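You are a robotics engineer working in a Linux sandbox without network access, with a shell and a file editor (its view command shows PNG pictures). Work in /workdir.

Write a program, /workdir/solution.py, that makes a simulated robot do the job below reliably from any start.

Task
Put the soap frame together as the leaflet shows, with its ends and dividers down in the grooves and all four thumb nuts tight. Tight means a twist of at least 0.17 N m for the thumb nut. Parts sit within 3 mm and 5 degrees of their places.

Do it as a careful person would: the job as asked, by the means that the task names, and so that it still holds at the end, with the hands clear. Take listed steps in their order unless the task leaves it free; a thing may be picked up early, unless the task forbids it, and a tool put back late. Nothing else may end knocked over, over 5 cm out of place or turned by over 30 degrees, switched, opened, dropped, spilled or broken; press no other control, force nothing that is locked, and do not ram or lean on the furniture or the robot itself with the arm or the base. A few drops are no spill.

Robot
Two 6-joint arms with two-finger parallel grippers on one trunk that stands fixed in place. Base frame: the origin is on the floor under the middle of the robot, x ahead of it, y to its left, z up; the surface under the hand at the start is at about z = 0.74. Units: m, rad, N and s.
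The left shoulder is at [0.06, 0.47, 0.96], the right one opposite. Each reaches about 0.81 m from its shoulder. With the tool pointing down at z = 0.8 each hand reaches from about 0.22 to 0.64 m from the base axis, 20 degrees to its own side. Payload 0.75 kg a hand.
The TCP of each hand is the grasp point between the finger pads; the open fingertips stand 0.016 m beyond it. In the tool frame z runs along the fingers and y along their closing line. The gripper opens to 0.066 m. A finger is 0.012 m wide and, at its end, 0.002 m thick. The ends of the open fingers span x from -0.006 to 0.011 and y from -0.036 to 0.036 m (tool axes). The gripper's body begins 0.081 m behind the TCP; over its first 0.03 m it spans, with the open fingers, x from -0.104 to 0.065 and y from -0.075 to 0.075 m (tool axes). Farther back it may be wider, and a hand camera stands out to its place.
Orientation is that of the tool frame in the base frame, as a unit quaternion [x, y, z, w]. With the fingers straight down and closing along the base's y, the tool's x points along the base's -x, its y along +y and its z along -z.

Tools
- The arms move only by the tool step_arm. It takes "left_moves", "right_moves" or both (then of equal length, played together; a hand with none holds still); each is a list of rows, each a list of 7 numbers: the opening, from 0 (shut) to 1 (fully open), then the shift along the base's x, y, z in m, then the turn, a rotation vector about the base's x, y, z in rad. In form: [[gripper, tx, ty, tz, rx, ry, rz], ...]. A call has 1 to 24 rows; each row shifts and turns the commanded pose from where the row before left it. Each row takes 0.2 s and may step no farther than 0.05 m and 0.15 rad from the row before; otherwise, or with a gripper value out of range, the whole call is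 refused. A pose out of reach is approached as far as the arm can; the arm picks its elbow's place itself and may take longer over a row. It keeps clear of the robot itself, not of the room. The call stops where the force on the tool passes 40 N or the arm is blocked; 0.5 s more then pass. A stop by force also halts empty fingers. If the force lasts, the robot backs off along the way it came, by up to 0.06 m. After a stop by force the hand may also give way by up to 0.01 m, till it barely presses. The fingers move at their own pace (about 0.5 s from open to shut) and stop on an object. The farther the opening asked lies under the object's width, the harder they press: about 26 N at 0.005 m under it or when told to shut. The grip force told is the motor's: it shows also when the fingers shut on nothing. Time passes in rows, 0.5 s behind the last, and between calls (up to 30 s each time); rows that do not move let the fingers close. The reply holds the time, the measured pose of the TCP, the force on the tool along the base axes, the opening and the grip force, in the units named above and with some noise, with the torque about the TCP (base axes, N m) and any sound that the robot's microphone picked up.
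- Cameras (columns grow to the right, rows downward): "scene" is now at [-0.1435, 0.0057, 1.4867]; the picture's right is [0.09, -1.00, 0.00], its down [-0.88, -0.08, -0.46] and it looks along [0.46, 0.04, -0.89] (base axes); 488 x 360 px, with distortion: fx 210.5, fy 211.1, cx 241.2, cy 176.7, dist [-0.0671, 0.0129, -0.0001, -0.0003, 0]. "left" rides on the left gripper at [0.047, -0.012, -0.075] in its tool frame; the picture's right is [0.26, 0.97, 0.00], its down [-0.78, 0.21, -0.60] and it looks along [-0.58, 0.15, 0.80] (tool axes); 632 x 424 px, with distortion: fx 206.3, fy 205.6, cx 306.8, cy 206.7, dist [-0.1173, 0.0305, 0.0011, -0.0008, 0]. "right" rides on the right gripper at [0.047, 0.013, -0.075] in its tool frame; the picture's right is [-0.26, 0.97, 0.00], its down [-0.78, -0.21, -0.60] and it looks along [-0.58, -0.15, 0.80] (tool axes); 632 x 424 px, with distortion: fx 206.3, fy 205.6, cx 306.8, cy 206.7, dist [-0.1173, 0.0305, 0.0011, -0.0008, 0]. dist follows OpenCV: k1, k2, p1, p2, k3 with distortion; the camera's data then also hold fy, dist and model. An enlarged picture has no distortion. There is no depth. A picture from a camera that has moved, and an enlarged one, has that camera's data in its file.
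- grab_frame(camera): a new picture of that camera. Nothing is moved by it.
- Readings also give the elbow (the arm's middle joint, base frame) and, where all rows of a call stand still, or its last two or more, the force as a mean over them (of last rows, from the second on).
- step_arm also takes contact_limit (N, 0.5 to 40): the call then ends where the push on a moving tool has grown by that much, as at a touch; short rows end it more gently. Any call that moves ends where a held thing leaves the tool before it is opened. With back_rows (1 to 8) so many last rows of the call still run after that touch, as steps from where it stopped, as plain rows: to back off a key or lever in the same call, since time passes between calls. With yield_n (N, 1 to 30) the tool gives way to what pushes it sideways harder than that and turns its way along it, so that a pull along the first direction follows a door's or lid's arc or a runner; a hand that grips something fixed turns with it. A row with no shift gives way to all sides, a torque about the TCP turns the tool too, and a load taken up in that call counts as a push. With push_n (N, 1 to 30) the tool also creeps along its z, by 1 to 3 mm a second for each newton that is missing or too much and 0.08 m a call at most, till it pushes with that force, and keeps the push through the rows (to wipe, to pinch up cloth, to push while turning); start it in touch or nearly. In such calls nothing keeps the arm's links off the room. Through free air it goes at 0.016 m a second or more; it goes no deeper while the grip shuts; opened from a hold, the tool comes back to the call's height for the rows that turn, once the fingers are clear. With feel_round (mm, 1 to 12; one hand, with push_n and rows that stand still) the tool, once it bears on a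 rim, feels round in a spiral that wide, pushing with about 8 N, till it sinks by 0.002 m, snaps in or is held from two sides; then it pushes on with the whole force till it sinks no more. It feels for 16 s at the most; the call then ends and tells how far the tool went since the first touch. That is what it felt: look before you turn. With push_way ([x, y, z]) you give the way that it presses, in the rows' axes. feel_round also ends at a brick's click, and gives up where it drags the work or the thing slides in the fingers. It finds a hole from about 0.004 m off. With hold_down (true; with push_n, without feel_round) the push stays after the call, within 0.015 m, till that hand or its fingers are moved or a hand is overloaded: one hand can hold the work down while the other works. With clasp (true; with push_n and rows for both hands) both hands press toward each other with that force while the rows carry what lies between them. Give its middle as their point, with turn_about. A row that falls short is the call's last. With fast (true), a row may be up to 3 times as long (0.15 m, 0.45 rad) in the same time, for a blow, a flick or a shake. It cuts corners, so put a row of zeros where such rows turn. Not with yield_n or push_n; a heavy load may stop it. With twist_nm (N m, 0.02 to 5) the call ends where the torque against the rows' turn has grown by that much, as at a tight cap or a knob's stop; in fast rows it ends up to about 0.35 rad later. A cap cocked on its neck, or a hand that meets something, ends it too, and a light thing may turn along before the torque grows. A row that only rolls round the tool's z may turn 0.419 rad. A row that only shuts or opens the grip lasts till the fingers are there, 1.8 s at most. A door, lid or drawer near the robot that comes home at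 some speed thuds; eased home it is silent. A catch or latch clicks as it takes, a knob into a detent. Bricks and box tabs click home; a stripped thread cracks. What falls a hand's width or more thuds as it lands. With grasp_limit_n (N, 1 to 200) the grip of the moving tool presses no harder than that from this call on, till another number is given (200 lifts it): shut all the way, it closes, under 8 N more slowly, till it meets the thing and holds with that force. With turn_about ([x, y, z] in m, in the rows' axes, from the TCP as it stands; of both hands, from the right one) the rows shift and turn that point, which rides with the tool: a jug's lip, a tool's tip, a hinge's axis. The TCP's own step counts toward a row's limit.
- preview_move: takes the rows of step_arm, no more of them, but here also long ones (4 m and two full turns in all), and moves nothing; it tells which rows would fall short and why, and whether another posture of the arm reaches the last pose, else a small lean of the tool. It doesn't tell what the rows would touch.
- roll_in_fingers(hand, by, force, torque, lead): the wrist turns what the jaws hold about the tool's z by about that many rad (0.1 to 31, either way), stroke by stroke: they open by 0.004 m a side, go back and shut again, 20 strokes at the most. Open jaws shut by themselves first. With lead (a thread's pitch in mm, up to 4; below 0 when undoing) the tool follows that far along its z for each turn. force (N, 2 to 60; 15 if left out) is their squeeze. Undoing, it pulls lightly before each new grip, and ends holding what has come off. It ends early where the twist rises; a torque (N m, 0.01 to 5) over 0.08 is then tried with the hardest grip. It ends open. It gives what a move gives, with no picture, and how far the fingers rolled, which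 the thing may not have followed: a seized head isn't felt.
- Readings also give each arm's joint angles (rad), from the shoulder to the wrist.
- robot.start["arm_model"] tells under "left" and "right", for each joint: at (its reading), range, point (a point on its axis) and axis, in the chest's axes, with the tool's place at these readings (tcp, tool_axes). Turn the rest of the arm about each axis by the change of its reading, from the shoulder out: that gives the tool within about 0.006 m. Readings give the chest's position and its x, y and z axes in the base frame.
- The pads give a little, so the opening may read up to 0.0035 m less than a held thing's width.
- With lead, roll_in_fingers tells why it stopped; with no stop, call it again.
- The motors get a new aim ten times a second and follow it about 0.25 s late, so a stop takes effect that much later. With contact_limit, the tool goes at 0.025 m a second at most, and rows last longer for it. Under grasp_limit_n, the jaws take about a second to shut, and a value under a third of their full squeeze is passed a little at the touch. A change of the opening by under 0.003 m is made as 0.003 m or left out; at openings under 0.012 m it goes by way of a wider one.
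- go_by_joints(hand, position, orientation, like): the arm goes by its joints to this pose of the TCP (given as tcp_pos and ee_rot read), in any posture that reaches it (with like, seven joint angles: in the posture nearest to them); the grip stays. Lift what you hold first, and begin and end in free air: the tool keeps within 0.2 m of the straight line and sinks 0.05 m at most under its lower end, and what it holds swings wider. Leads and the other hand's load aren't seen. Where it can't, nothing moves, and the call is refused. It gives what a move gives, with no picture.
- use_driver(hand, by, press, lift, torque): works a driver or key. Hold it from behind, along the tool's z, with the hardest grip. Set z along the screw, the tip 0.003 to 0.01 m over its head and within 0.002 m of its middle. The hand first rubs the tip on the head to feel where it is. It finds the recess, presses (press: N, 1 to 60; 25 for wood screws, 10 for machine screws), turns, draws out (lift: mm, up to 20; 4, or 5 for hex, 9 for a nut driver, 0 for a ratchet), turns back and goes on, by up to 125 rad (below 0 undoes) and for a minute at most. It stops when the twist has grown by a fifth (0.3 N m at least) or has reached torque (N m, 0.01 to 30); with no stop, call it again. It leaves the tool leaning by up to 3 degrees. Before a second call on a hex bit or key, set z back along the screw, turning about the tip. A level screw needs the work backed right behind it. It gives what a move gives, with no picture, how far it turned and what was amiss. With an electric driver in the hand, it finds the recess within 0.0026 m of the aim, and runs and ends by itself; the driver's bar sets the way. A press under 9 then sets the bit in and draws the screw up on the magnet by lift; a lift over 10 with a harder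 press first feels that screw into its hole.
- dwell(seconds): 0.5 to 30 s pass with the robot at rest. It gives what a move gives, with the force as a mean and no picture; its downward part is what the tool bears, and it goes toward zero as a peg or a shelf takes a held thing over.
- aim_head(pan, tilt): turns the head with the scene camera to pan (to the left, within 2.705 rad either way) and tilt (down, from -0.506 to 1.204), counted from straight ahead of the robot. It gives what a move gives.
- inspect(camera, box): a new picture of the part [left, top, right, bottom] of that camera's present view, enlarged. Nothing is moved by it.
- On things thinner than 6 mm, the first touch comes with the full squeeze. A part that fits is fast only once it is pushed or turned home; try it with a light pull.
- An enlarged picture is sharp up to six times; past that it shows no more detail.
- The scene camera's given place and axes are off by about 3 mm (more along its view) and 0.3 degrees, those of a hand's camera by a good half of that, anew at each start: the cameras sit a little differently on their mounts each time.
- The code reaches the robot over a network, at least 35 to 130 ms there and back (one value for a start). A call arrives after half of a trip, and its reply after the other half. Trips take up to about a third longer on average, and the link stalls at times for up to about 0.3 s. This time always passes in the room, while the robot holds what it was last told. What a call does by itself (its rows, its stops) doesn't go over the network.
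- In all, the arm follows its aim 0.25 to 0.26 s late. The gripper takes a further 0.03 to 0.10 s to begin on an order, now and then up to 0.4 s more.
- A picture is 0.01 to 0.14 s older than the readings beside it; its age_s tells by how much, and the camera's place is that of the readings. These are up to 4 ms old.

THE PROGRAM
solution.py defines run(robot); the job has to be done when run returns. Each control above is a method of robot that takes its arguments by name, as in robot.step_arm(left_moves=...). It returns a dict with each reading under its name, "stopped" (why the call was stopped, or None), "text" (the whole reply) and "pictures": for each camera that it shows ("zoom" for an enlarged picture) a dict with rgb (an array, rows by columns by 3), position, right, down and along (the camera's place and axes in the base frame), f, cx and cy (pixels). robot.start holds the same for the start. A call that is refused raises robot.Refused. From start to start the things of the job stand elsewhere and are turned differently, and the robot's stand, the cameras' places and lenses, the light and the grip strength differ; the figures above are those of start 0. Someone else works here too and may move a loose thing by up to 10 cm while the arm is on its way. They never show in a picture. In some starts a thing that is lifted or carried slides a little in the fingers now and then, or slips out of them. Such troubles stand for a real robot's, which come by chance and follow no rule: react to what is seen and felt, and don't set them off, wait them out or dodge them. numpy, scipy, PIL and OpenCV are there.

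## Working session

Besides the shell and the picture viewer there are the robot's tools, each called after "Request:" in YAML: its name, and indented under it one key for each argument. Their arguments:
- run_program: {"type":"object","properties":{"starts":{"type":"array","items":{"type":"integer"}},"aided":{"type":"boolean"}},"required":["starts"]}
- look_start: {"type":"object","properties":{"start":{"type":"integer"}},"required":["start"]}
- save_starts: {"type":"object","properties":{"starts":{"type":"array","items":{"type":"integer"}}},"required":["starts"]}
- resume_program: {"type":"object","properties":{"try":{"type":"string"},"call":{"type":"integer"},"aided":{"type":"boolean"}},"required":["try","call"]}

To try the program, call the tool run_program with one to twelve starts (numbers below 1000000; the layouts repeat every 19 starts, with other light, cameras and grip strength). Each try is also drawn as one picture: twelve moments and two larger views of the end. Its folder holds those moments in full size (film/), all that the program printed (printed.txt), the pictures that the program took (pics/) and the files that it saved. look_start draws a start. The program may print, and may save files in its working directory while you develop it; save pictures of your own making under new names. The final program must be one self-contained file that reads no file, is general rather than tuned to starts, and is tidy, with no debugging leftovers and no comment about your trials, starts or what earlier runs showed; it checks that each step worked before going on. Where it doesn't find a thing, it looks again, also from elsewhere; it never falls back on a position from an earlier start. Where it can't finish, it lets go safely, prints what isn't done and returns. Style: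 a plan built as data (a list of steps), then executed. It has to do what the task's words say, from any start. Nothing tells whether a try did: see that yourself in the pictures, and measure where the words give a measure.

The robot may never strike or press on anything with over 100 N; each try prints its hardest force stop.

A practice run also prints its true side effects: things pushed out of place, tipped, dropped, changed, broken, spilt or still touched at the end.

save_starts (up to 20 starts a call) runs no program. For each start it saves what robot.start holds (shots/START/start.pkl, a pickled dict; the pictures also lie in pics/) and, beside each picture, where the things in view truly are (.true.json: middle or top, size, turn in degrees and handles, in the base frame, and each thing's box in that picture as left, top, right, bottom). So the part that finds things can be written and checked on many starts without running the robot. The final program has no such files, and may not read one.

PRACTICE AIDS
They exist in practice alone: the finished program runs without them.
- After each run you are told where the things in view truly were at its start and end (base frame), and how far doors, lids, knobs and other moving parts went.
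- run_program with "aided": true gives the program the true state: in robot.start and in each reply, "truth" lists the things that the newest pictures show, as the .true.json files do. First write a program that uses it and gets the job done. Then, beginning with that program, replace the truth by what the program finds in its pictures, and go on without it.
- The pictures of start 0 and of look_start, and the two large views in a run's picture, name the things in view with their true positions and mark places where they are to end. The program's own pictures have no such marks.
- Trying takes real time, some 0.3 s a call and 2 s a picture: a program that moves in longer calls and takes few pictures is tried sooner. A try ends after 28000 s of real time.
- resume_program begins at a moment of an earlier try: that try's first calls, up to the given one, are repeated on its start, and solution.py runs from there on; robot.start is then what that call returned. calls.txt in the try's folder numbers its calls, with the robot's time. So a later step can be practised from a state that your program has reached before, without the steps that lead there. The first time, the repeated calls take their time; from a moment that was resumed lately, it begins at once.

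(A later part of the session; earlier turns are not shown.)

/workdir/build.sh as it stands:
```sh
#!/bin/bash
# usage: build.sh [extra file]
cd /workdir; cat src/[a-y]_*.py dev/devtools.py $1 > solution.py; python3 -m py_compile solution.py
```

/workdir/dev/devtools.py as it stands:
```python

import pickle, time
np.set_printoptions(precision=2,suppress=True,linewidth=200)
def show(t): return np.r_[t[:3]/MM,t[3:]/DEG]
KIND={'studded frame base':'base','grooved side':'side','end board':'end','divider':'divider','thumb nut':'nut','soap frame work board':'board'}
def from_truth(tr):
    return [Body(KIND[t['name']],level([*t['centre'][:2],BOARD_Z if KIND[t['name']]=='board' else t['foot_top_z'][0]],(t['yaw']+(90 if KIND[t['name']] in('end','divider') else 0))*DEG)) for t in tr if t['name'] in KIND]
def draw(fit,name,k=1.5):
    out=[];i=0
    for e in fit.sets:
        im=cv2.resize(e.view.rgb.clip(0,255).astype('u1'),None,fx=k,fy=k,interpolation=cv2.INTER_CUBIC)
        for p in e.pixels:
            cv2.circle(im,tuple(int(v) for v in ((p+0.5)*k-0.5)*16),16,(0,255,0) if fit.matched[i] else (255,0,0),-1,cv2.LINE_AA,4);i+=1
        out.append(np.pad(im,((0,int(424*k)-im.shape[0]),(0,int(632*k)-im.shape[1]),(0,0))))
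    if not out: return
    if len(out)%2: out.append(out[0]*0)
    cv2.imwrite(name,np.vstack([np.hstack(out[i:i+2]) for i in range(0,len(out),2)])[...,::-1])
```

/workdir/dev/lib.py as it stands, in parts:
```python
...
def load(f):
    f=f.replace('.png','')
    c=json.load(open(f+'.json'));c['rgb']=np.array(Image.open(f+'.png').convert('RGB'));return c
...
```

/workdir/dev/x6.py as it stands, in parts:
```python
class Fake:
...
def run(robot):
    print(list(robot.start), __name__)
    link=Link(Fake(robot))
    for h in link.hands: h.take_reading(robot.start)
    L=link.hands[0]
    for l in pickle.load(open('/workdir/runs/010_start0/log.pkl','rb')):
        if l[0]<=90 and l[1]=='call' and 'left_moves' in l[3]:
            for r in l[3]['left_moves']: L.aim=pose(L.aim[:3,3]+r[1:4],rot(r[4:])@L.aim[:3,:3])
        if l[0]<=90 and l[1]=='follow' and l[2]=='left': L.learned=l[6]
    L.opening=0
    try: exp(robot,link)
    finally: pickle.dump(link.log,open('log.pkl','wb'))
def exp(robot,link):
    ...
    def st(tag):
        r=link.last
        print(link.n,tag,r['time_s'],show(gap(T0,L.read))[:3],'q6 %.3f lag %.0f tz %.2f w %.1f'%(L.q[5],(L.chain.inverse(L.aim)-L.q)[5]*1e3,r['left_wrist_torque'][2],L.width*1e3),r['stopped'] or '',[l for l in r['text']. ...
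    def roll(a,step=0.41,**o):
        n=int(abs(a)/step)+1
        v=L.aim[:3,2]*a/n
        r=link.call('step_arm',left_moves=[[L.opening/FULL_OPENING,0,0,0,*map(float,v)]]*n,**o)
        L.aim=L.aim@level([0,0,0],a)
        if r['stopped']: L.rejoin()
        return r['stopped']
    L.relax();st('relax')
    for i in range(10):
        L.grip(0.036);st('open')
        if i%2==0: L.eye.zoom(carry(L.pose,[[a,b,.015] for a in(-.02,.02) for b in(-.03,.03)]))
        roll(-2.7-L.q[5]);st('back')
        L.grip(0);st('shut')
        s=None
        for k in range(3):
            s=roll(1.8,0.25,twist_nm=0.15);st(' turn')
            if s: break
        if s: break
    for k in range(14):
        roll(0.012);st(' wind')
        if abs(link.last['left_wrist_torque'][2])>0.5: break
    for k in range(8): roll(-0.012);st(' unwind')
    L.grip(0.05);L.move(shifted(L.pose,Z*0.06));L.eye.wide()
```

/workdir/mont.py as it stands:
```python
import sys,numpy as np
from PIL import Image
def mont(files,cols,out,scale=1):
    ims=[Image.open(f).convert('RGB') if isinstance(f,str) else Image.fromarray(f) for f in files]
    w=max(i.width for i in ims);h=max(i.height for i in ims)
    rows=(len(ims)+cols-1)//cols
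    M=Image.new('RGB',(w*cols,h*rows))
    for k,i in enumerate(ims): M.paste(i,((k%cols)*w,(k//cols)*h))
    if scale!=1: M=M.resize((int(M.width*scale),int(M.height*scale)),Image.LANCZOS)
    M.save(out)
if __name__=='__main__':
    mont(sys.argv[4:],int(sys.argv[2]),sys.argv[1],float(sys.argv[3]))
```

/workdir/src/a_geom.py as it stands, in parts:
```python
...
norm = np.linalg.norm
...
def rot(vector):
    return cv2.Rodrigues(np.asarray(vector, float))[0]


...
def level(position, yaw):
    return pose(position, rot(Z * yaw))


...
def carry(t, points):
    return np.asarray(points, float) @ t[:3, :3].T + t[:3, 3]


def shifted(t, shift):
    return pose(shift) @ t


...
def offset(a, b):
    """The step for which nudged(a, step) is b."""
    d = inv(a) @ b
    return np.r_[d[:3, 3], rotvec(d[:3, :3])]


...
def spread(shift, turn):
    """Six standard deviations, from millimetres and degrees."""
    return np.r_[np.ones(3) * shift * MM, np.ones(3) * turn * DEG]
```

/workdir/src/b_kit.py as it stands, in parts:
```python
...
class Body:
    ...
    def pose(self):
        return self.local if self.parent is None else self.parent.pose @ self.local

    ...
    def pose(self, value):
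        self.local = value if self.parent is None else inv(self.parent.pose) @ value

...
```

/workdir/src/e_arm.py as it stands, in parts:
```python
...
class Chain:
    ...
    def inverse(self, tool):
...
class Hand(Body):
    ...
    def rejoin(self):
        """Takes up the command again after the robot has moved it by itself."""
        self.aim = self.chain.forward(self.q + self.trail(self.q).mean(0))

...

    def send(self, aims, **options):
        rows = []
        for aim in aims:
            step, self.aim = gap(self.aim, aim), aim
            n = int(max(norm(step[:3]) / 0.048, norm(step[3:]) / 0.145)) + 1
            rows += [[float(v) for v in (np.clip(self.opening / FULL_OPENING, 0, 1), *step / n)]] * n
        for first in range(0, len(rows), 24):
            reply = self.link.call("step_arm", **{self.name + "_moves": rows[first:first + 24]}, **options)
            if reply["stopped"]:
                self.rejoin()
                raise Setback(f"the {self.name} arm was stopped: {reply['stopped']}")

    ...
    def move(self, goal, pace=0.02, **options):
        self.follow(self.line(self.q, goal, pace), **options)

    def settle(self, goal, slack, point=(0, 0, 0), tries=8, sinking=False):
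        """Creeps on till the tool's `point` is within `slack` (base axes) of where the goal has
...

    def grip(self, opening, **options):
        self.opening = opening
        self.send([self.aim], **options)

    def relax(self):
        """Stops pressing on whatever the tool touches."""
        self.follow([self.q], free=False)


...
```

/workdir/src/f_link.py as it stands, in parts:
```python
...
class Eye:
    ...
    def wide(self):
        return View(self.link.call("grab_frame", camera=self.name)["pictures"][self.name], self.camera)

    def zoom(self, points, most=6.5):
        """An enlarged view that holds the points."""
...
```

Request:
resume_program:
  try: "010_start0"
  call: 90
  aided: true

```text
start 0: the program ran to its end; ended at 164 s after 91 calls; force stops 0; side effects: none; picture: runs/011_start0/film.png
truly, at the start (base frame, m): studded frame base middle [0.429, 0.133, 0.795], turned 165.0 degrees; grooved side middle [0.367, 0.494, 0.779], turned 115.0 degrees; grooved side middle [0.512, 0.455, 0.779], turned -90.0 degrees; end board middle [0.343, -0.011, 0.779], turned -90.0 degrees; end board middle [0.343, -0.057, 0.779], turned -90.0 degrees; divider middle [0.343, -0.103, 0.779], turned -90.0 degrees; divider middle [0.343, -0.149, 0.779], turned -90.0 degrees; divider middle [0.343, -0.195, 0.779], turned -90.0 degrees; thumb nut middle [0.532, -0.2, 0.757], turned -163.0 degrees; thumb nut middle [0.57, -0.094, 0.757], turned 151.0 degrees; thumb nut middle [0.419, -0.24, 0.757], turned -116.0 degrees; thumb nut middle [0.268, -0.073, 0.757], turned -89.0 degrees; soap frame work board middle [0.422, 0.174, 0.751], turned -90.0 degrees
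truly, at the end (base frame, m): studded frame base middle [0.405, 0.132, 0.795], turned 172.0 degrees; grooved side middle [0.412, 0.175, 0.799], turned 172.0 degrees; grooved side middle [0.399, 0.088, 0.799], turned -9.0 degrees; end board middle [0.342, -0.012, 0.779], turned -90.0 degrees; end board middle [0.343, -0.058, 0.779], turned -90.0 degrees; divider middle [0.343, -0.104, 0.779], turned -90.0 degrees; divider middle [0.343, -0.15, 0.779], turned -90.0 degrees; divider middle [0.343, -0.196, 0.779], turned -90.0 degrees; thumb nut middle [0.532, -0.2, 0.757], turned -162.0 degrees; thumb nut middle [0.57, -0.094, 0.757], turned 151.0 degrees; thumb nut middle [0.419, -0.24, 0.757], turned -116.0 degrees; thumb nut middle [0.296, 0.192, 0.842], turned -168.0 degrees; soap frame work board middle [0.422, 0.174, 0.751], turned -90.0 degrees
.4  
54 open 134.6 [-15.9 -20.8   1.3] q6 -3.056 lag -53 tz -0.04 w 35.6  
56 back 135.4 [-17.1 -20.7  -0.1] q6 -3.064 lag 5882 tz 0.12 w 35.6  
57 shut 136.4 [-14.7 -19.2   0. ] q6 -3.062 lag 5880 tz 0.06 w 20.2  
58  turn 137.2 [-14.5 -19.6   0. ] q6 -3.064 lag 4082 tz 0.04 w 19.9  
59  turn 137.9 [-14.5 -19.7   0. ] q6 -3.059 lag 2278 tz -0.02 w 19.9  
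60  turn 138.8 [-14.4 -20.1   0.1] q6 -3.058 lag 477 tz 0.10 w 19.9  
61 open 139.7 [-19.1 -23.8   0.1] q6 -3.060 lag 478 tz -0.06 w 35.8  
62 back 140.5 [-20.2 -23.4  -0.7] q6 -3.060 lag 119 tz 0.09 w 35.8  
63 shut 141.5 [-18.1 -21.8  -0.4] q6 -3.060 lag 119 tz 0.02 w 19.9  
64  turn 142.3 [-18.1 -22.   -0.4] q6 -3.058 lag 4600 tz 0.08 w 19.9  
65  turn 143.1 [-18.3 -22.1  -0.5] q6 -3.063 lag 2805 tz 0.12 w 19.9  
66  turn 143.8 [-18.1 -22.8  -0.4] q6 -3.061 lag 1003 tz 0.03 w 19.6  
67  wind 144.6 [-18.1 -23.   -0.5] q6 -3.061 lag 990 tz 0.09 w 19.3  
68  wind 145.4 [-18.2 -23.   -0.5] q6 -3.061 lag 978 tz 0.05 w 19.3  
69  wind 146.1 [-18.3 -23.   -0.5] q6 -3.066 lag 972 tz 0.10 w 19.3  
70  wind 146.9 [-18.3 -23.   -0.5] q6 -3.066 lag 960 tz 0.07 w 19.3  
71  wind 147.7 [-18.5 -23.1  -0.5] q6 -3.060 lag 942 tz 0.05 w 19.0  
72  wind 148.4 [-22.8 -25.7  -0.5] q6 -3.054 lag 924 tz -0.05 w 19.0  
73  wind 149.2 [-22.8 -25.7  -0.5] q6 -3.054 lag 912 tz -0.01 w 19.0  
74  wind 149.9 [-22.8 -25.7  -0.6] q6 -3.064 lag 910 tz 0.12 w 19.0  
75  wind 150.7 [-23.  -25.8  -0.7] q6 -3.061 lag 894 tz 0.06 w 19.0  
76  wind 151.5 [-23.  -25.8  -0.7] q6 -3.059 lag 881 tz 0.08 w 18.8  
77  wind 152.2 [-23.  -25.8  -0.7] q6 -3.059 lag 869 tz 0.07 w 18.8  
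78  wind 153.0 [-23.1 -25.9  -0.6] q6 -3.062 lag 860 tz -0.01 w 18.8  
79  wind 153.9 [-25.9 -28.   -0.7] q6 -3.064 lag 850 tz 0.03 w 18.8  
80  wind 154.6 [-25.9 -28.1  -0.7] q6 -3.065 lag 839 tz 0.10 w 18.8  
81  unwind 155.4 [-25.9 -28.   -0.7] q6 -3.064 lag 850 tz -0.13 w 18.8  
82  unwind 156.2 [-26.2 -27.9  -0.7] q6 -3.062 lag 860 tz -0.22 w 18.8  
83  unwind 156.9 [-26.3 -27.9  -0.7] q6 -3.064 lag 874 tz -0.13 w 18.8  
84  unwind 158.3 [-28.5 -29.3  -0.3] q6 -3.056 lag -1 tz 0.03 w 0.0 stopped in row 1 (left hand): the held thing left the tool; the commanded pose is now the measured one 
85  unwind 159.1 [-28.5 -29.3  -0.3] q6 -3.047 lag 3 tz -0.03 w 0.0  
86  unwind 159.9 [-28.5 -29.3  -0.3] q6 -3.033 lag 1 tz 0.00 w 0.0  
87  unwind 160.6 [-28.5 -29.3  -0.3] q6 -3.026 lag 5 tz 0.04 w 0.0  
88  unwind 161.4 [-28.5 -29.3  -0.3] q6 -3.014 lag 6 tz 0.04 w 0.0
```

```bash
cd /workdir; head -24 runs/011_start0/printed.txt | cut -c1-420; python3 -c "
import pickle;d=pickle.load(open('shots/0/start.pkl','rb'));print(d['arm_model']['left']['range'],d['arm_model']['left']['axis'])"
```

```text
['stopped', 'text', 'time_s', 'left_tcp_pos', 'left_ee_rot', 'left_contact_force', 'left_wrist_torque', 'left_width', 'left_finger_force', 'left_joint angles', 'left_elbow', 'right_tcp_pos', 'right_ee_rot', 'right_contact_force', 'right_wrist_torque', 'right_width', 'right_finger_force', 'right_joint angles', 'right_elbow', "left joints allow a turn about the tool's z of", 'chest position', 'chest axes', 'head pan, t
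1 relax 85.1 [0. 0. 0.] q6 0.739 lag 4 tz 0.03 w 23.5  
2 open 86.1 [ 0.9 -0.1  0.3] q6 0.734 lag 8 tz -0.06 w 36.4  
4 back 88.1 [ 4.8 -0.9  1.7] q6 3.058 lag -5164 tz -0.05 w 36.4  
5 shut 89.1 [ 3.7 -1.8  1.9] q6 3.049 lag -5154 tz -0.09 w 22.4  
6  turn 92.2 [-0.9  1.8  1.7] q6 1.295 lag 1082 tz 0.21 w 21.6  
7  turn 94.3 [5.4 6.4 0.9] q6 -0.504 lag 1081 tz -0.06 w 21.6  
8  turn 96.9 [6.9 0.1 0.7] q6 -2.324 lag 1102 tz 0.00 w 21.0  
9 open 97.9 [ 6.4 -0.4  0.8] q6 -2.335 lag 1113 tz -0.01 w 36.1  
10 back 98.9 [5.4 0.3 0.7] q6 -1.963 lag 1106 tz 0.05 w 36.1  
11 shut 99.9 [5.3 0.7 0.6] q6 -1.957 lag 1099 tz 0.02 w 21.8  
12  turn 101.7 [4.9 0.5 0.7] q6 -3.057 lag 400 tz 0.09 w 21.8  
13  turn 102.4 [ 3.2 -0.5  0.9] q6 -3.057 lag 4882 tz 0.15 w 21.8  
14  turn 103.2 [ 3.1 -0.6  0.8] q6 -3.059 lag 3085 tz 0.06 w 21.8  
15 open 104.2 [ 1.1 -2.6  1. ] q6 -3.060 lag 3086 tz 0.07 w 35.8  
17 back 105.0 [ 0.1 -2.9  1.4] q6 -3.060 lag 2725 tz 0.00 w 35.8  
18 shut 106.0 [ 0.6 -2.4  1.5] q6 -3.060 lag 2725 tz 0.06 w 22.1  
19  turn 106.8 [ 0.5 -2.5  1.4] q6 -3.062 lag 927 tz 0.05 w 22.1  
20  turn 107.5 [ 0.5 -2.5  1.4] q6 -3.061 lag 5409 tz 0.11 w 22.1  
21  turn 108.3 [ 0.4 -2.6  1.4] q6 -3.059 lag 3607 tz 0.12 w 22.1  
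22 open 109.3 [-1.9 -5.2  1.7] q6 -3.064 lag 3612 tz 0.07 w 36.1  
23 back 110.0 [-3.  -7.   1.6] q6 -3.057 lag 3242 tz 0.03 w 36.1  
24 shut 111.0 [-2.  -6.1  1.8] q6 -3.054 lag 3239 tz 0.07 w 22.1  
25  turn 111.8 [-2.  -6.1  1.8] q6 -3.060 lag 1445 tz 0.10 w 22.1  
[[-3.05433, 3.05433], [-1.81514, 1.22173], [0.0, 0.0], [0.03491, 3.10669], [-3.05433, 3.05433], [-1.8326, 2.19911], [-3.05433, 3.05433]] [[0.0, 0.0, -1.0], [0.7743, 0.6328, 0.0], [0.0, 0.0, 0.0], [0.7743, 0.6328, 0.0], [-0.632, 0.7734, 0.0498], [0.7743, 0.6328, -0.0015], [0.0113, -0.0114, 0.9999]]
```

```bash
cd /workdir && python3 - <<'E'
s=open('src/e_arm.py').read()
s=s.replace('''    def send(self, aims, **options):''','''    def send(self, aims, turn_per_row=0.145, **options):''').replace("norm(step[3:]) / 0.145)) + 1\n            rows","norm(step[3:]) / turn_per_row)) + 1\n            rows")
s=s.replace('''    def grip(self''','''    def roll(self, angle, per_row=0.41, **options):
        """Turns the tool about its own z, which is the way to tighten a nut."""
        turns = np.linspace(0, angle, int(abs(angle) / per_row) + 2)[1:]
        self.send([self.aim @ level((0, 0, 0), turn) for turn in turns], per_row, **options)

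    def grip(self''')
open('src/e_arm.py','w').write(s)
s=open('dev/x6.py').read()
s=s[:s.index("    def roll(a")]+'''    def roll(a,step=0.41,**o):
        try: L.roll(a,step,**o)
        except Setback as e: return e
    L.relax();st('relax')
    for i in range(10):
        T=L.pose
        L.grip(0.036);st('open')
        roll(L.q[5]-2.7);st('back')
        L.settle(pose(T[:3,3]-Z*0.001,T[:3,:3]@rot(Z*offset(T,L.pose)[5])),spread([.5,.5,1],[1,1,5]),tries=3);st('settled')
        if i%2==0: L.eye.zoom(carry(L.pose,[[a,b,.015] for a in(-.02,.02) for b in(-.03,.03)]))
        L.grip(0);st('shut')
        s=None
        for k in range(3):
            s=roll(1.8,0.25,twist_nm=0.15);st(' turn')
            if s: break
        if s: break
    for k in range(14):
        roll(0.012);st(' wind')
        if abs(link.last['left_wrist_torque'][2])>0.5: break
    for k in range(8): roll(-0.012);st(' unwind')
    L.grip(0.05);L.move(shifted(L.pose,Z*0.06));L.eye.wide()
'''
s=s.replace("    print(list(robot.start), __name__)\n","    print(list(robot.start)[-4:], __name__)\n")
open('dev/x6.py','w').write(s)
E
./build.sh dev/x6.py
```

```text
(no output)
```

Request:
resume_program:
  try: "010_start0"
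  call: 90
  aided: true

```text
start 0: the program ran to its end; ended at 157 s after 58 calls; force stops 0; side effects: none; picture: runs/012_start0/film.png
truly, at the start (base frame, m): studded frame base middle [0.429, 0.133, 0.795], turned 165.0 degrees; grooved side middle [0.367, 0.494, 0.779], turned 115.0 degrees; grooved side middle [0.512, 0.455, 0.779], turned -90.0 degrees; end board middle [0.343, -0.011, 0.779], turned -90.0 degrees; end board middle [0.343, -0.057, 0.779], turned -90.0 degrees; divider middle [0.343, -0.103, 0.779], turned -90.0 degrees; divider middle [0.343, -0.149, 0.779], turned -90.0 degrees; divider middle [0.343, -0.195, 0.779], turned -90.0 degrees; thumb nut middle [0.532, -0.2, 0.757], turned -163.0 degrees; thumb nut middle [0.57, -0.094, 0.757], turned 151.0 degrees; thumb nut middle [0.419, -0.24, 0.757], turned -116.0 degrees; thumb nut middle [0.268, -0.073, 0.757], turned -89.0 degrees; soap frame work board middle [0.422, 0.174, 0.751], turned -90.0 degrees
truly, at the end (base frame, m): studded frame base middle [0.43, 0.133, 0.795], turned 165.0 degrees; grooved side middle [0.443, 0.175, 0.799], turned 165.0 degrees; grooved side middle [0.418, 0.092, 0.799], turned -15.0 degrees; end board middle [0.343, -0.012, 0.779], turned -90.0 degrees; end board middle [0.343, -0.058, 0.779], turned -90.0 degrees; divider middle [0.343, -0.104, 0.779], turned -90.0 degrees; divider middle [0.343, -0.15, 0.779], turned -90.0 degrees; divider middle [0.343, -0.196, 0.779], turned -90.0 degrees; thumb nut middle [0.532, -0.2, 0.757], turned -163.0 degrees; thumb nut middle [0.57, -0.094, 0.757], turned 151.0 degrees; thumb nut middle [0.419, -0.24, 0.757], turned -116.0 degrees; thumb nut middle [0.329, 0.206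, 0.84], turned -90.0 degrees; soap frame work board middle [0.422, 0.174, 0.751], turned -90.0 degrees; soap frame leaflet middle [0.758, 0.142, 0.873], turned -100.0 degrees
urn 111.5 [ 0.3  0.6 -3.1] q6 -2.690 lag -7 tz 0.04 w 22.7  
18 open 112.4 [ 0.9  0.1 -3. ] q6 -2.695 lag -2 tz 0.01 w 35.8  
19 back 115.8 [ 0.5 -1.1 -2.4] q6 2.684 lag 14 tz -0.03 w 35.8  
21 settled 117.3 [ 0.8  0.1 -4. ] q6 2.682 lag 7 tz 0.07 w 35.8  
23 shut 118.3 [ 0.4 -0.3 -4. ] q6 2.680 lag 9 tz -0.05 w 23.0  
24  turn 121.4 [-1.2  0.4 -4.5] q6 0.897 lag -8 tz 0.12 w 22.7  
25  turn 123.6 [ 0.2  1.3 -4.9] q6 -0.890 lag -21 tz 0.08 w 22.7  
26  turn 125.8 [ 1.   0.2 -5.3] q6 -2.713 lag 2 tz -0.02 w 22.7  
27 open 126.7 [ 1.   0.3 -5.2] q6 -2.715 lag 4 tz 0.08 w 35.8  
28 back 130.1 [ 1.5 -0.6 -5. ] q6 2.693 lag 11 tz -0.03 w 35.8  
30 settled 131.6 [ 0.9 -0.2 -6.7] q6 2.684 lag 8 tz -0.06 w 35.8  
31 shut 132.6 [ 0.8 -0.4 -6.6] q6 2.681 lag 10 tz 0.04 w 23.0  
32  turn 134.8 [-1.3  0.6 -6.8] q6 0.901 lag -9 tz 0.05 w 22.7  
33  turn 137.7 [ 0.   2.3 -7.1] q6 -0.453 lag 10 tz -0.13 w 22.7 stopped in row 7 (left hand): the torque grew by the amount asked; the commanded pose is now the measured one 
34  wind 138.5 [ 0.   2.3 -7.1] q6 -0.453 lag -2 tz -0.11 w 22.7  
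35  wind 139.2 [ 0.   2.3 -7.1] q6 -0.462 lag -6 tz -0.03 w 22.7  
36  wind 140.0 [ 0.1  2.3 -7.2] q6 -0.471 lag -8 tz 0.05 w 22.7  
37  wind 140.8 [ 0.2  2.3 -7.2] q6 -0.486 lag -5 tz -0.03 w 22.7  
38  wind 141.7 [ 0.1  2.3 -7.2] q6 -0.495 lag -8 tz 0.05 w 22.7  
39  wind 142.4 [ 0.1  2.3 -7.1] q6 -0.514 lag -1 tz -0.03 w 22.7  
40  wind 143.2 [ 0.1  2.3 -7.1] q6 -0.524 lag -4 tz 0.01 w 22.7  
41  wind 143.9 [ 0.2  2.3 -7.1] q6 -0.536 lag -3 tz -0.01 w 22.7  
42  wind 144.7 [ 0.2  2.3 -7.1] q6 -0.544 lag -7 tz -0.04 w 22.7  
43  wind 145.5 [ 0.1  2.4 -7.1] q6 -0.560 lag -4 tz -0.02 w 22.7  
44  wind 146.3 [ 0.1  2.3 -7.1] q6 -0.564 lag -11 tz -0.01 w 22.7  
45  wind 147.1 [ 0.1  2.4 -7.1] q6 -0.581 lag -7 tz -0.01 w 22.7  
46  wind 147.9 [ 0.2  2.3 -7.1] q6 -0.594 lag -5 tz -0.03 w 22.7  
47  wind 148.8 [ 0.2  2.3 -7.1] q6 -0.603 lag -9 tz 0.01 w 22.7  
48  unwind 149.5 [ 0.2  2.4 -7.1] q6 -0.599 lag -1 tz 0.04 w 22.7  
49  unwind 150.3 [ 0.2  2.4 -7.1] q6 -0.594 lag 7 tz -0.02 w 22.7  
50  unwind 151.1 [ 0.1  2.3 -7. ] q6 -0.576 lag 1 tz 0.01 w 22.7  
51  unwind 151.8 [ 0.1  2.4 -7. ] q6 -0.574 lag 10 tz -0.05 w 22.7  
52  unwind 152.6 [ 0.1  2.4 -7. ] q6 -0.564 lag 12 tz -0.05 w 22.7  
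53  unwind 153.3 [ 0.1  2.4 -7.1] q6 -0.545 lag 5 tz -0.02 w 22.7  
54  unwind 154.1 [ 0.1  2.4 -7.1] q6 -0.532 lag 5 tz -0.08 w 22.7  
55  unwind 154.9 [ 0.   2.4 -7.1] q6 -0.521 lag 6 tz -0.10 w 22.7
```

```bash
cd /workdir; head -20 runs/012_start0/printed.txt
```

```text
['head pan, tilt', 'truth', 'pictures', 'arm_model'] <run_path>
1 relax 85.1 [0. 0. 0.] q6 0.739 lag 4 tz 0.03 w 23.5  
2 open 86.1 [ 0.9 -0.1  0.3] q6 0.734 lag 8 tz -0.06 w 36.4  
3 back 87.7 [ 2.3 -1.7  0.9] q6 2.693 lag 16 tz 0.02 w 36.4  
6 settled 90.0 [ 0.9  1.1 -1. ] q6 2.691 lag 13 tz 0.03 w 36.4  
8 shut 91.0 [ 0.2  0.5 -1.2] q6 2.687 lag 18 tz -0.01 w 23.0  
9  turn 93.6 [-0.3  0.8 -1.6] q6 0.916 lag -11 tz 0.07 w 22.7  
10  turn 95.8 [ 0.1  0.9 -1.9] q6 -0.874 lag -21 tz 0.06 w 22.7  
11  turn 97.9 [ 0.3  0.4 -2. ] q6 -2.691 lag -4 tz 0.03 w 22.7  
12 open 99.0 [ 1.  -0.4 -1.9] q6 -2.698 lag 3 tz 0.03 w 35.8  
13 back 102.4 [-0.1  0.1 -2.1] q6 2.692 lag 11 tz 0.03 w 35.8  
13 settled 102.4 [-0.1  0.1 -2.1] q6 2.692 lag 11 tz 0.03 w 35.8  
14 shut 103.4 [ 0.   0.2 -2.1] q6 2.689 lag 14 tz -0.07 w 23.2  
15  turn 106.7 [-0.5  0.4 -2.2] q6 0.913 lag -10 tz 0.10 w 23.2  
16  turn 108.9 [-0.1  0.4 -2.6] q6 -0.885 lag -12 tz -0.01 w 23.0  
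17  turn 111.5 [ 0.3  0.6 -3.1] q6 -2.690 lag -7 tz 0.04 w 22.7  
18 open 112.4 [ 0.9  0.1 -3. ] q6 -2.695 lag -2 tz 0.01 w 35.8  
19 back 115.8 [ 0.5 -1.1 -2.4] q6 2.684 lag 14 tz -0.03 w 35.8  
21 settled 117.3 [ 0.8  0.1 -4. ] q6 2.682 lag 7 tz 0.07 w 35.8  
23 shut 118.3 [ 0.4 -0.3 -4. ] q6 2.680 lag 9 tz -0.05 w 23.0  
```

```bash
cd /workdir && tail -5 runs/012_start0/calls.txt; head -3 runs/012_start0/calls.txt; python3 - <<'E'
s=open('dev/x6.py').read()
a=s.index("    for l in pickle.load(open('/workdir/runs/010");b=s.index("    L.opening=0\n")
s=s[:a]+"    L.rejoin()\n"+s[b:]
s=s[:s.index("    L.relax();st('relax')")]+'''    L.relax();st('relax')
    for i in range(6):
        T=L.pose
        L.grip(0.036)
        roll(L.q[5]-2.7)
        L.settle(pose(T[:3,3]-Z*0.0003,T[:3,:3]@rot(Z*offset(T,L.pose)[5])),spread([.5,.5,1],[1,1,5]),tries=3)
        L.eye.zoom(carry(L.pose,[[a,b,.015] for a in(-.02,.02) for b in(-.03,.03)]))
        L.grip(0);st('shut')
        s=None
        for a in ([5.4] if i<2 else [0.15]*36):
            roll(a)
            if (L.chain.inverse(L.aim)-L.q)[5]<-0.03: s=1;break
        st('turned')
        if s: break
    for k in range(30):
        roll(0.02);st(' wind')
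        if abs(link.last['left_wrist_torque'][2])>0.6: break
    for k in range(10): roll(-0.015);st(' unwind')
    L.grip(0.05);L.move(shifted(L.pose,Z*0.06));L.eye.wide()
'''
open('dev/x7.py','w').write(s)
E
./build.sh dev/x7.py; grep -n " 137\.[0-9] s" runs/012_start0/calls.txt
```

```text
144 154.1 s step_arm
145 154.9 s step_arm
146 155.8 s step_arm
147 157.0 s step_arm
148 157.1 s grab_frame
1 3.8 s step_arm
2 8.0 s step_arm
3 8.0 s inspect
123:123 137.7 s step_arm
```

Request:
resume_program:
  try: "012_start0"
  call: 123
  aided: true

```text
start 0: the program ran to its end; ended at 329 s after 223 calls; force stops 0; side effects: none; picture: runs/013_start0/film.png
truly, at the start (base frame, m): studded frame base middle [0.429, 0.133, 0.795], turned 165.0 degrees; grooved side middle [0.367, 0.494, 0.779], turned 115.0 degrees; grooved side middle [0.512, 0.455, 0.779], turned -90.0 degrees; end board middle [0.343, -0.011, 0.779], turned -90.0 degrees; end board middle [0.343, -0.057, 0.779], turned -90.0 degrees; divider middle [0.343, -0.103, 0.779], turned -90.0 degrees; divider middle [0.343, -0.149, 0.779], turned -90.0 degrees; divider middle [0.343, -0.195, 0.779], turned -90.0 degrees; thumb nut middle [0.532, -0.2, 0.757], turned -163.0 degrees; thumb nut middle [0.57, -0.094, 0.757], turned 151.0 degrees; thumb nut middle [0.419, -0.24, 0.757], turned -116.0 degrees; thumb nut middle [0.268, -0.073, 0.757], turned -89.0 degrees; soap frame work board middle [0.422, 0.174, 0.751], turned -90.0 degrees
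truly, at the end (base frame, m): studded frame base middle [0.417, 0.165, 0.795], turned 157.0 degrees; grooved side middle [0.435, 0.204, 0.799], turned 157.0 degrees; grooved side middle [0.401, 0.124, 0.799], turned -23.0 degrees; end board middle [0.343, -0.012, 0.779], turned -90.0 degrees; end board middle [0.343, -0.058, 0.779], turned -90.0 degrees; divider middle [0.343, -0.104, 0.779], turned -90.0 degrees; divider middle [0.343, -0.15, 0.779], turned -90.0 degrees; divider middle [0.343, -0.196, 0.779], turned -90.0 degrees; thumb nut middle [0.532, -0.2, 0.757], turned -163.0 degrees; thumb nut middle [0.57, -0.094, 0.757], turned 151.0 degrees; thumb nut middle [0.419, -0.24, 0.757], turned -116.0 degrees; thumb nut middle [0.327, 0.251, 0.84], turned 108.0 degrees; soap frame work board middle [0.422, 0.174, 0.751], turned -90.0 degrees; soap frame leaflet middle [0.758, 0.142, 0.873], turned -100.0 degrees
6 -3. ] q6 -2.776 lag -19 tz -0.05 w 0.0  
185  wind 298.9 [ 3.3  2.  -2.8] q6 -2.798 lag -18 tz -0.05 w 0.0  
186  wind 299.6 [ 3.4  2.2 -2.8] q6 -2.814 lag -22 tz -0.04 w 0.0  
187  wind 300.4 [ 3.1  1.9 -2.8] q6 -2.836 lag -19 tz -0.05 w 0.0  
188  wind 301.1 [ 3.6  1.8 -3.1] q6 -2.857 lag -18 tz -0.02 w 0.0  
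189  wind 301.9 [ 3.2  2.2 -3. ] q6 -2.868 lag -28 tz 0.05 w 0.0  
190  wind 302.7 [ 3.3  2.3 -3. ] q6 -2.901 lag -14 tz 0.00 w 0.0  
191  wind 303.4 [ 3.5  2.4 -3.6] q6 -2.914 lag -21 tz 0.05 w 0.0  
192  wind 304.2 [ 2.5  3.5 -3.5] q6 -2.931 lag -24 tz 0.08 w 0.0  
193  wind 305.0 [ 2.6  3.7 -3.5] q6 -2.947 lag -28 tz 0.09 w 0.0  
194  wind 305.8 [ 2.8  3.9 -3.5] q6 -2.968 lag -27 tz 0.05 w 0.0  
195  wind 306.5 [ 2.9  4.  -3.5] q6 -2.988 lag -28 tz 0.07 w 0.0  
196  wind 307.3 [ 2.7  3.9 -3.5] q6 -3.014 lag -21 tz -0.01 w 0.0  
197  wind 308.1 [ 2.8  4.  -3.5] q6 -3.027 lag -29 tz 0.03 w 0.0  
198  wind 308.9 [ 2.5  3.6 -3.5] q6 -3.043 lag -32 tz 0.07 w 0.0  
199  wind 309.6 [ 2.3  3.1 -3.5] q6 -3.056 lag -40 tz 0.03 w 0.0  
200  wind 310.4 [ 2.3  3.1 -3.5] q6 -3.056 lag -60 tz 0.06 w 0.0  
201  wind 311.3 [ 0.7  1.3 -3.3] q6 -3.055 lag -80 tz 0.01 w 0.0  
202  wind 312.0 [ 0.8  1.2 -3.4] q6 -3.058 lag 6186 tz 0.00 w 0.0  
203  wind 312.8 [ 0.8  0.9 -3.4] q6 -3.066 lag 6173 tz 0.09 w 0.0  
204  wind 313.6 [ 0.8  0.9 -3.4] q6 -3.066 lag 6153 tz 0.07 w 0.0  
205  wind 314.4 [-0.9 -0.8 -4. ] q6 -3.058 lag 6126 tz 0.02 w 0.0  
206  wind 315.1 [-0.9 -0.7 -4. ] q6 -3.057 lag 6105 tz 0.01 w 0.0  
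207  wind 316.0 [-2.5 -1.4 -3.9] q6 -3.057 lag 6085 tz 0.05 w 0.0  
208  wind 316.7 [-2.5 -1.4 -3.9] q6 -3.057 lag 6065 tz 0.05 w 0.0  
209  wind 317.5 [-2.4 -2.3 -4.1] q6 -3.058 lag 6046 tz 0.04 w 0.0  
210  wind 318.4 [-2.6 -2.7 -4.6] q6 -3.058 lag 6026 tz 0.07 w 0.0  
211  unwind 319.2 [-2.6 -2.6 -4.6] q6 -3.050 lag 6033 tz 0.08 w 0.0  
212  unwind 320.0 [-2.6 -2.1 -4.3] q6 -3.032 lag 6030 tz 0.01 w 0.0  
213  unwind 320.8 [-3.7 -3.  -4.3] q6 -3.021 lag 6034 tz -0.05 w 0.0  
214  unwind 321.5 [-3.7 -1.2 -4.5] q6 -3.001 lag 6028 tz 0.04 w 0.0  
215  unwind 322.3 [-4.1 -1.6 -4.5] q6 -2.977 lag 6020 tz 0.06 w 0.0  
216  unwind 323.1 [-4.  -1.5 -4.5] q6 -2.967 lag 6025 tz 0.03 w 0.0  
217  unwind 323.9 [-4.9 -1.5 -4.4] q6 -2.960 lag 6033 tz 0.00 w 0.0  
218  unwind 324.7 [-4.6 -1.4 -4.3] q6 -2.937 lag 6025 tz 0.06 w 0.0  
219  unwind 325.4 [-4.5 -1.4 -4.3] q6 -2.919 lag 6022 tz 0.04 w 0.0  
220  unwind 326.4 [-4.  -2.7 -3. ] q6 -2.914 lag 6032 tz 0.02 w 0.0
```

```bash
cd /workdir; head -14 runs/013_start0/printed.txt
```

```text
['stopped in row 7 (left hand)', 'truth', 'pictures', 'arm_model'] <run_path>
1 relax 138.5 [0. 0. 0.] q6 -0.452 lag -2 tz -0.11 w 22.7  
8 shut 145.0 [ 3.7  0.7 -1.3] q6 2.670 lag -1 tz -0.06 w 0.0  
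9 turned 148.4 [ 1.3  2.2 -2.6] q6 -2.712 lag -19 tz 0.03 w 0.0  
16 shut 156.0 [ 2.2  2.5 -4. ] q6 2.691 lag -9 tz 0.02 w 0.0  
17 turned 159.4 [ 1.5  3.9 -3.9] q6 -2.700 lag -19 tz 0.01 w 0.0  
24 shut 167.1 [ 2.4  5.4 -4.7] q6 2.712 lag -8 tz 0.08 w 0.0  
60 turned 195.2 [ 3.3  2.6 -2.7] q6 -2.678 lag -17 tz -0.01 w 0.0  
64 shut 200.6 [ 2.9  3.  -3.7] q6 2.691 lag -8 tz 0.00 w 0.0  
100 turned 228.6 [ 3.5  2.5 -2.6] q6 -2.699 lag -17 tz 0.04 w 0.0  
104 shut 234.0 [ 3.5  2.3 -2.7] q6 2.693 lag -6 tz -0.03 w 0.0  
140 turned 261.9 [ 3.4  2.4 -2.6] q6 -2.694 lag -19 tz 0.05 w 0.0  
144 shut 267.3 [ 3.8  2.7 -2.9] q6 2.699 lag -14 tz 0.04 w 0.0  
180 turned 295.0 [ 3.7  2.9 -2.7] q6 -2.698 lag -17 tz -0.04 w 0.0  
```

```bash
cd /workdir && python3 mont.py pics/m.png 3 0.8 $(ls runs/012_start0/pics/*zoom.png | tail -2) $(ls runs/013_start0/pics/*zoom.png | tail -6 | head -1); cd dev; python3 - <<'E'
from lib import *
for l in pickle.load(open('/workdir/runs/013_start0/log.pkl','rb')):
    if l[0]<9 and l[1]=='call' and 'left_tcp_pos' in l[4]: print(l[0],l[4]['left_tcp_pos'],l[4]['left_width'],l[4]['left_joint angles'],l[4]['left_contact_force'])
E
```

```text
1 [0.3273, 0.2053, 0.847] 0.0227 [0.759, 0.311, 0.0, 1.909, 0.049, 0.977, -0.45] [-0.6, 0.9, 0.4]
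2 [0.3269, 0.205, 0.8471] 0.0358 [0.757, 0.309, 0.0, 1.909, 0.054, 0.979, -0.45] [-0.9, 0.3, -0.2]
3 [0.3248, 0.1988, 0.8467] 0.0358 [0.771, 0.309, 0.0, 1.909, 0.059, 0.963, 2.679] [3.8, -6.4, -1.0]
4 [0.325, 0.1989, 0.8467] 0.0356 [0.771, 0.309, 0.0, 1.909, 0.059, 0.963, 2.674] [0.9, -4.3, -0.6]
5 [0.3264, 0.2066, 0.8473] 0.0356 [0.757, 0.311, 0.0, 1.909, 0.049, 0.984, 2.667] [-1.9, -1.9, -1.4]
6 [0.3283, 0.2057, 0.8454] 0.0356 [0.754, 0.314, 0.0, 1.909, 0.054, 0.976, 2.67] [-0.8, -1.4, 3.4]
8 [0.331, 0.206, 0.8457] 0.0 [0.749, 0.314, 0.0, 1.909, 0.056, 0.967, 2.669] [2.5, -3.4, 4.1]
```

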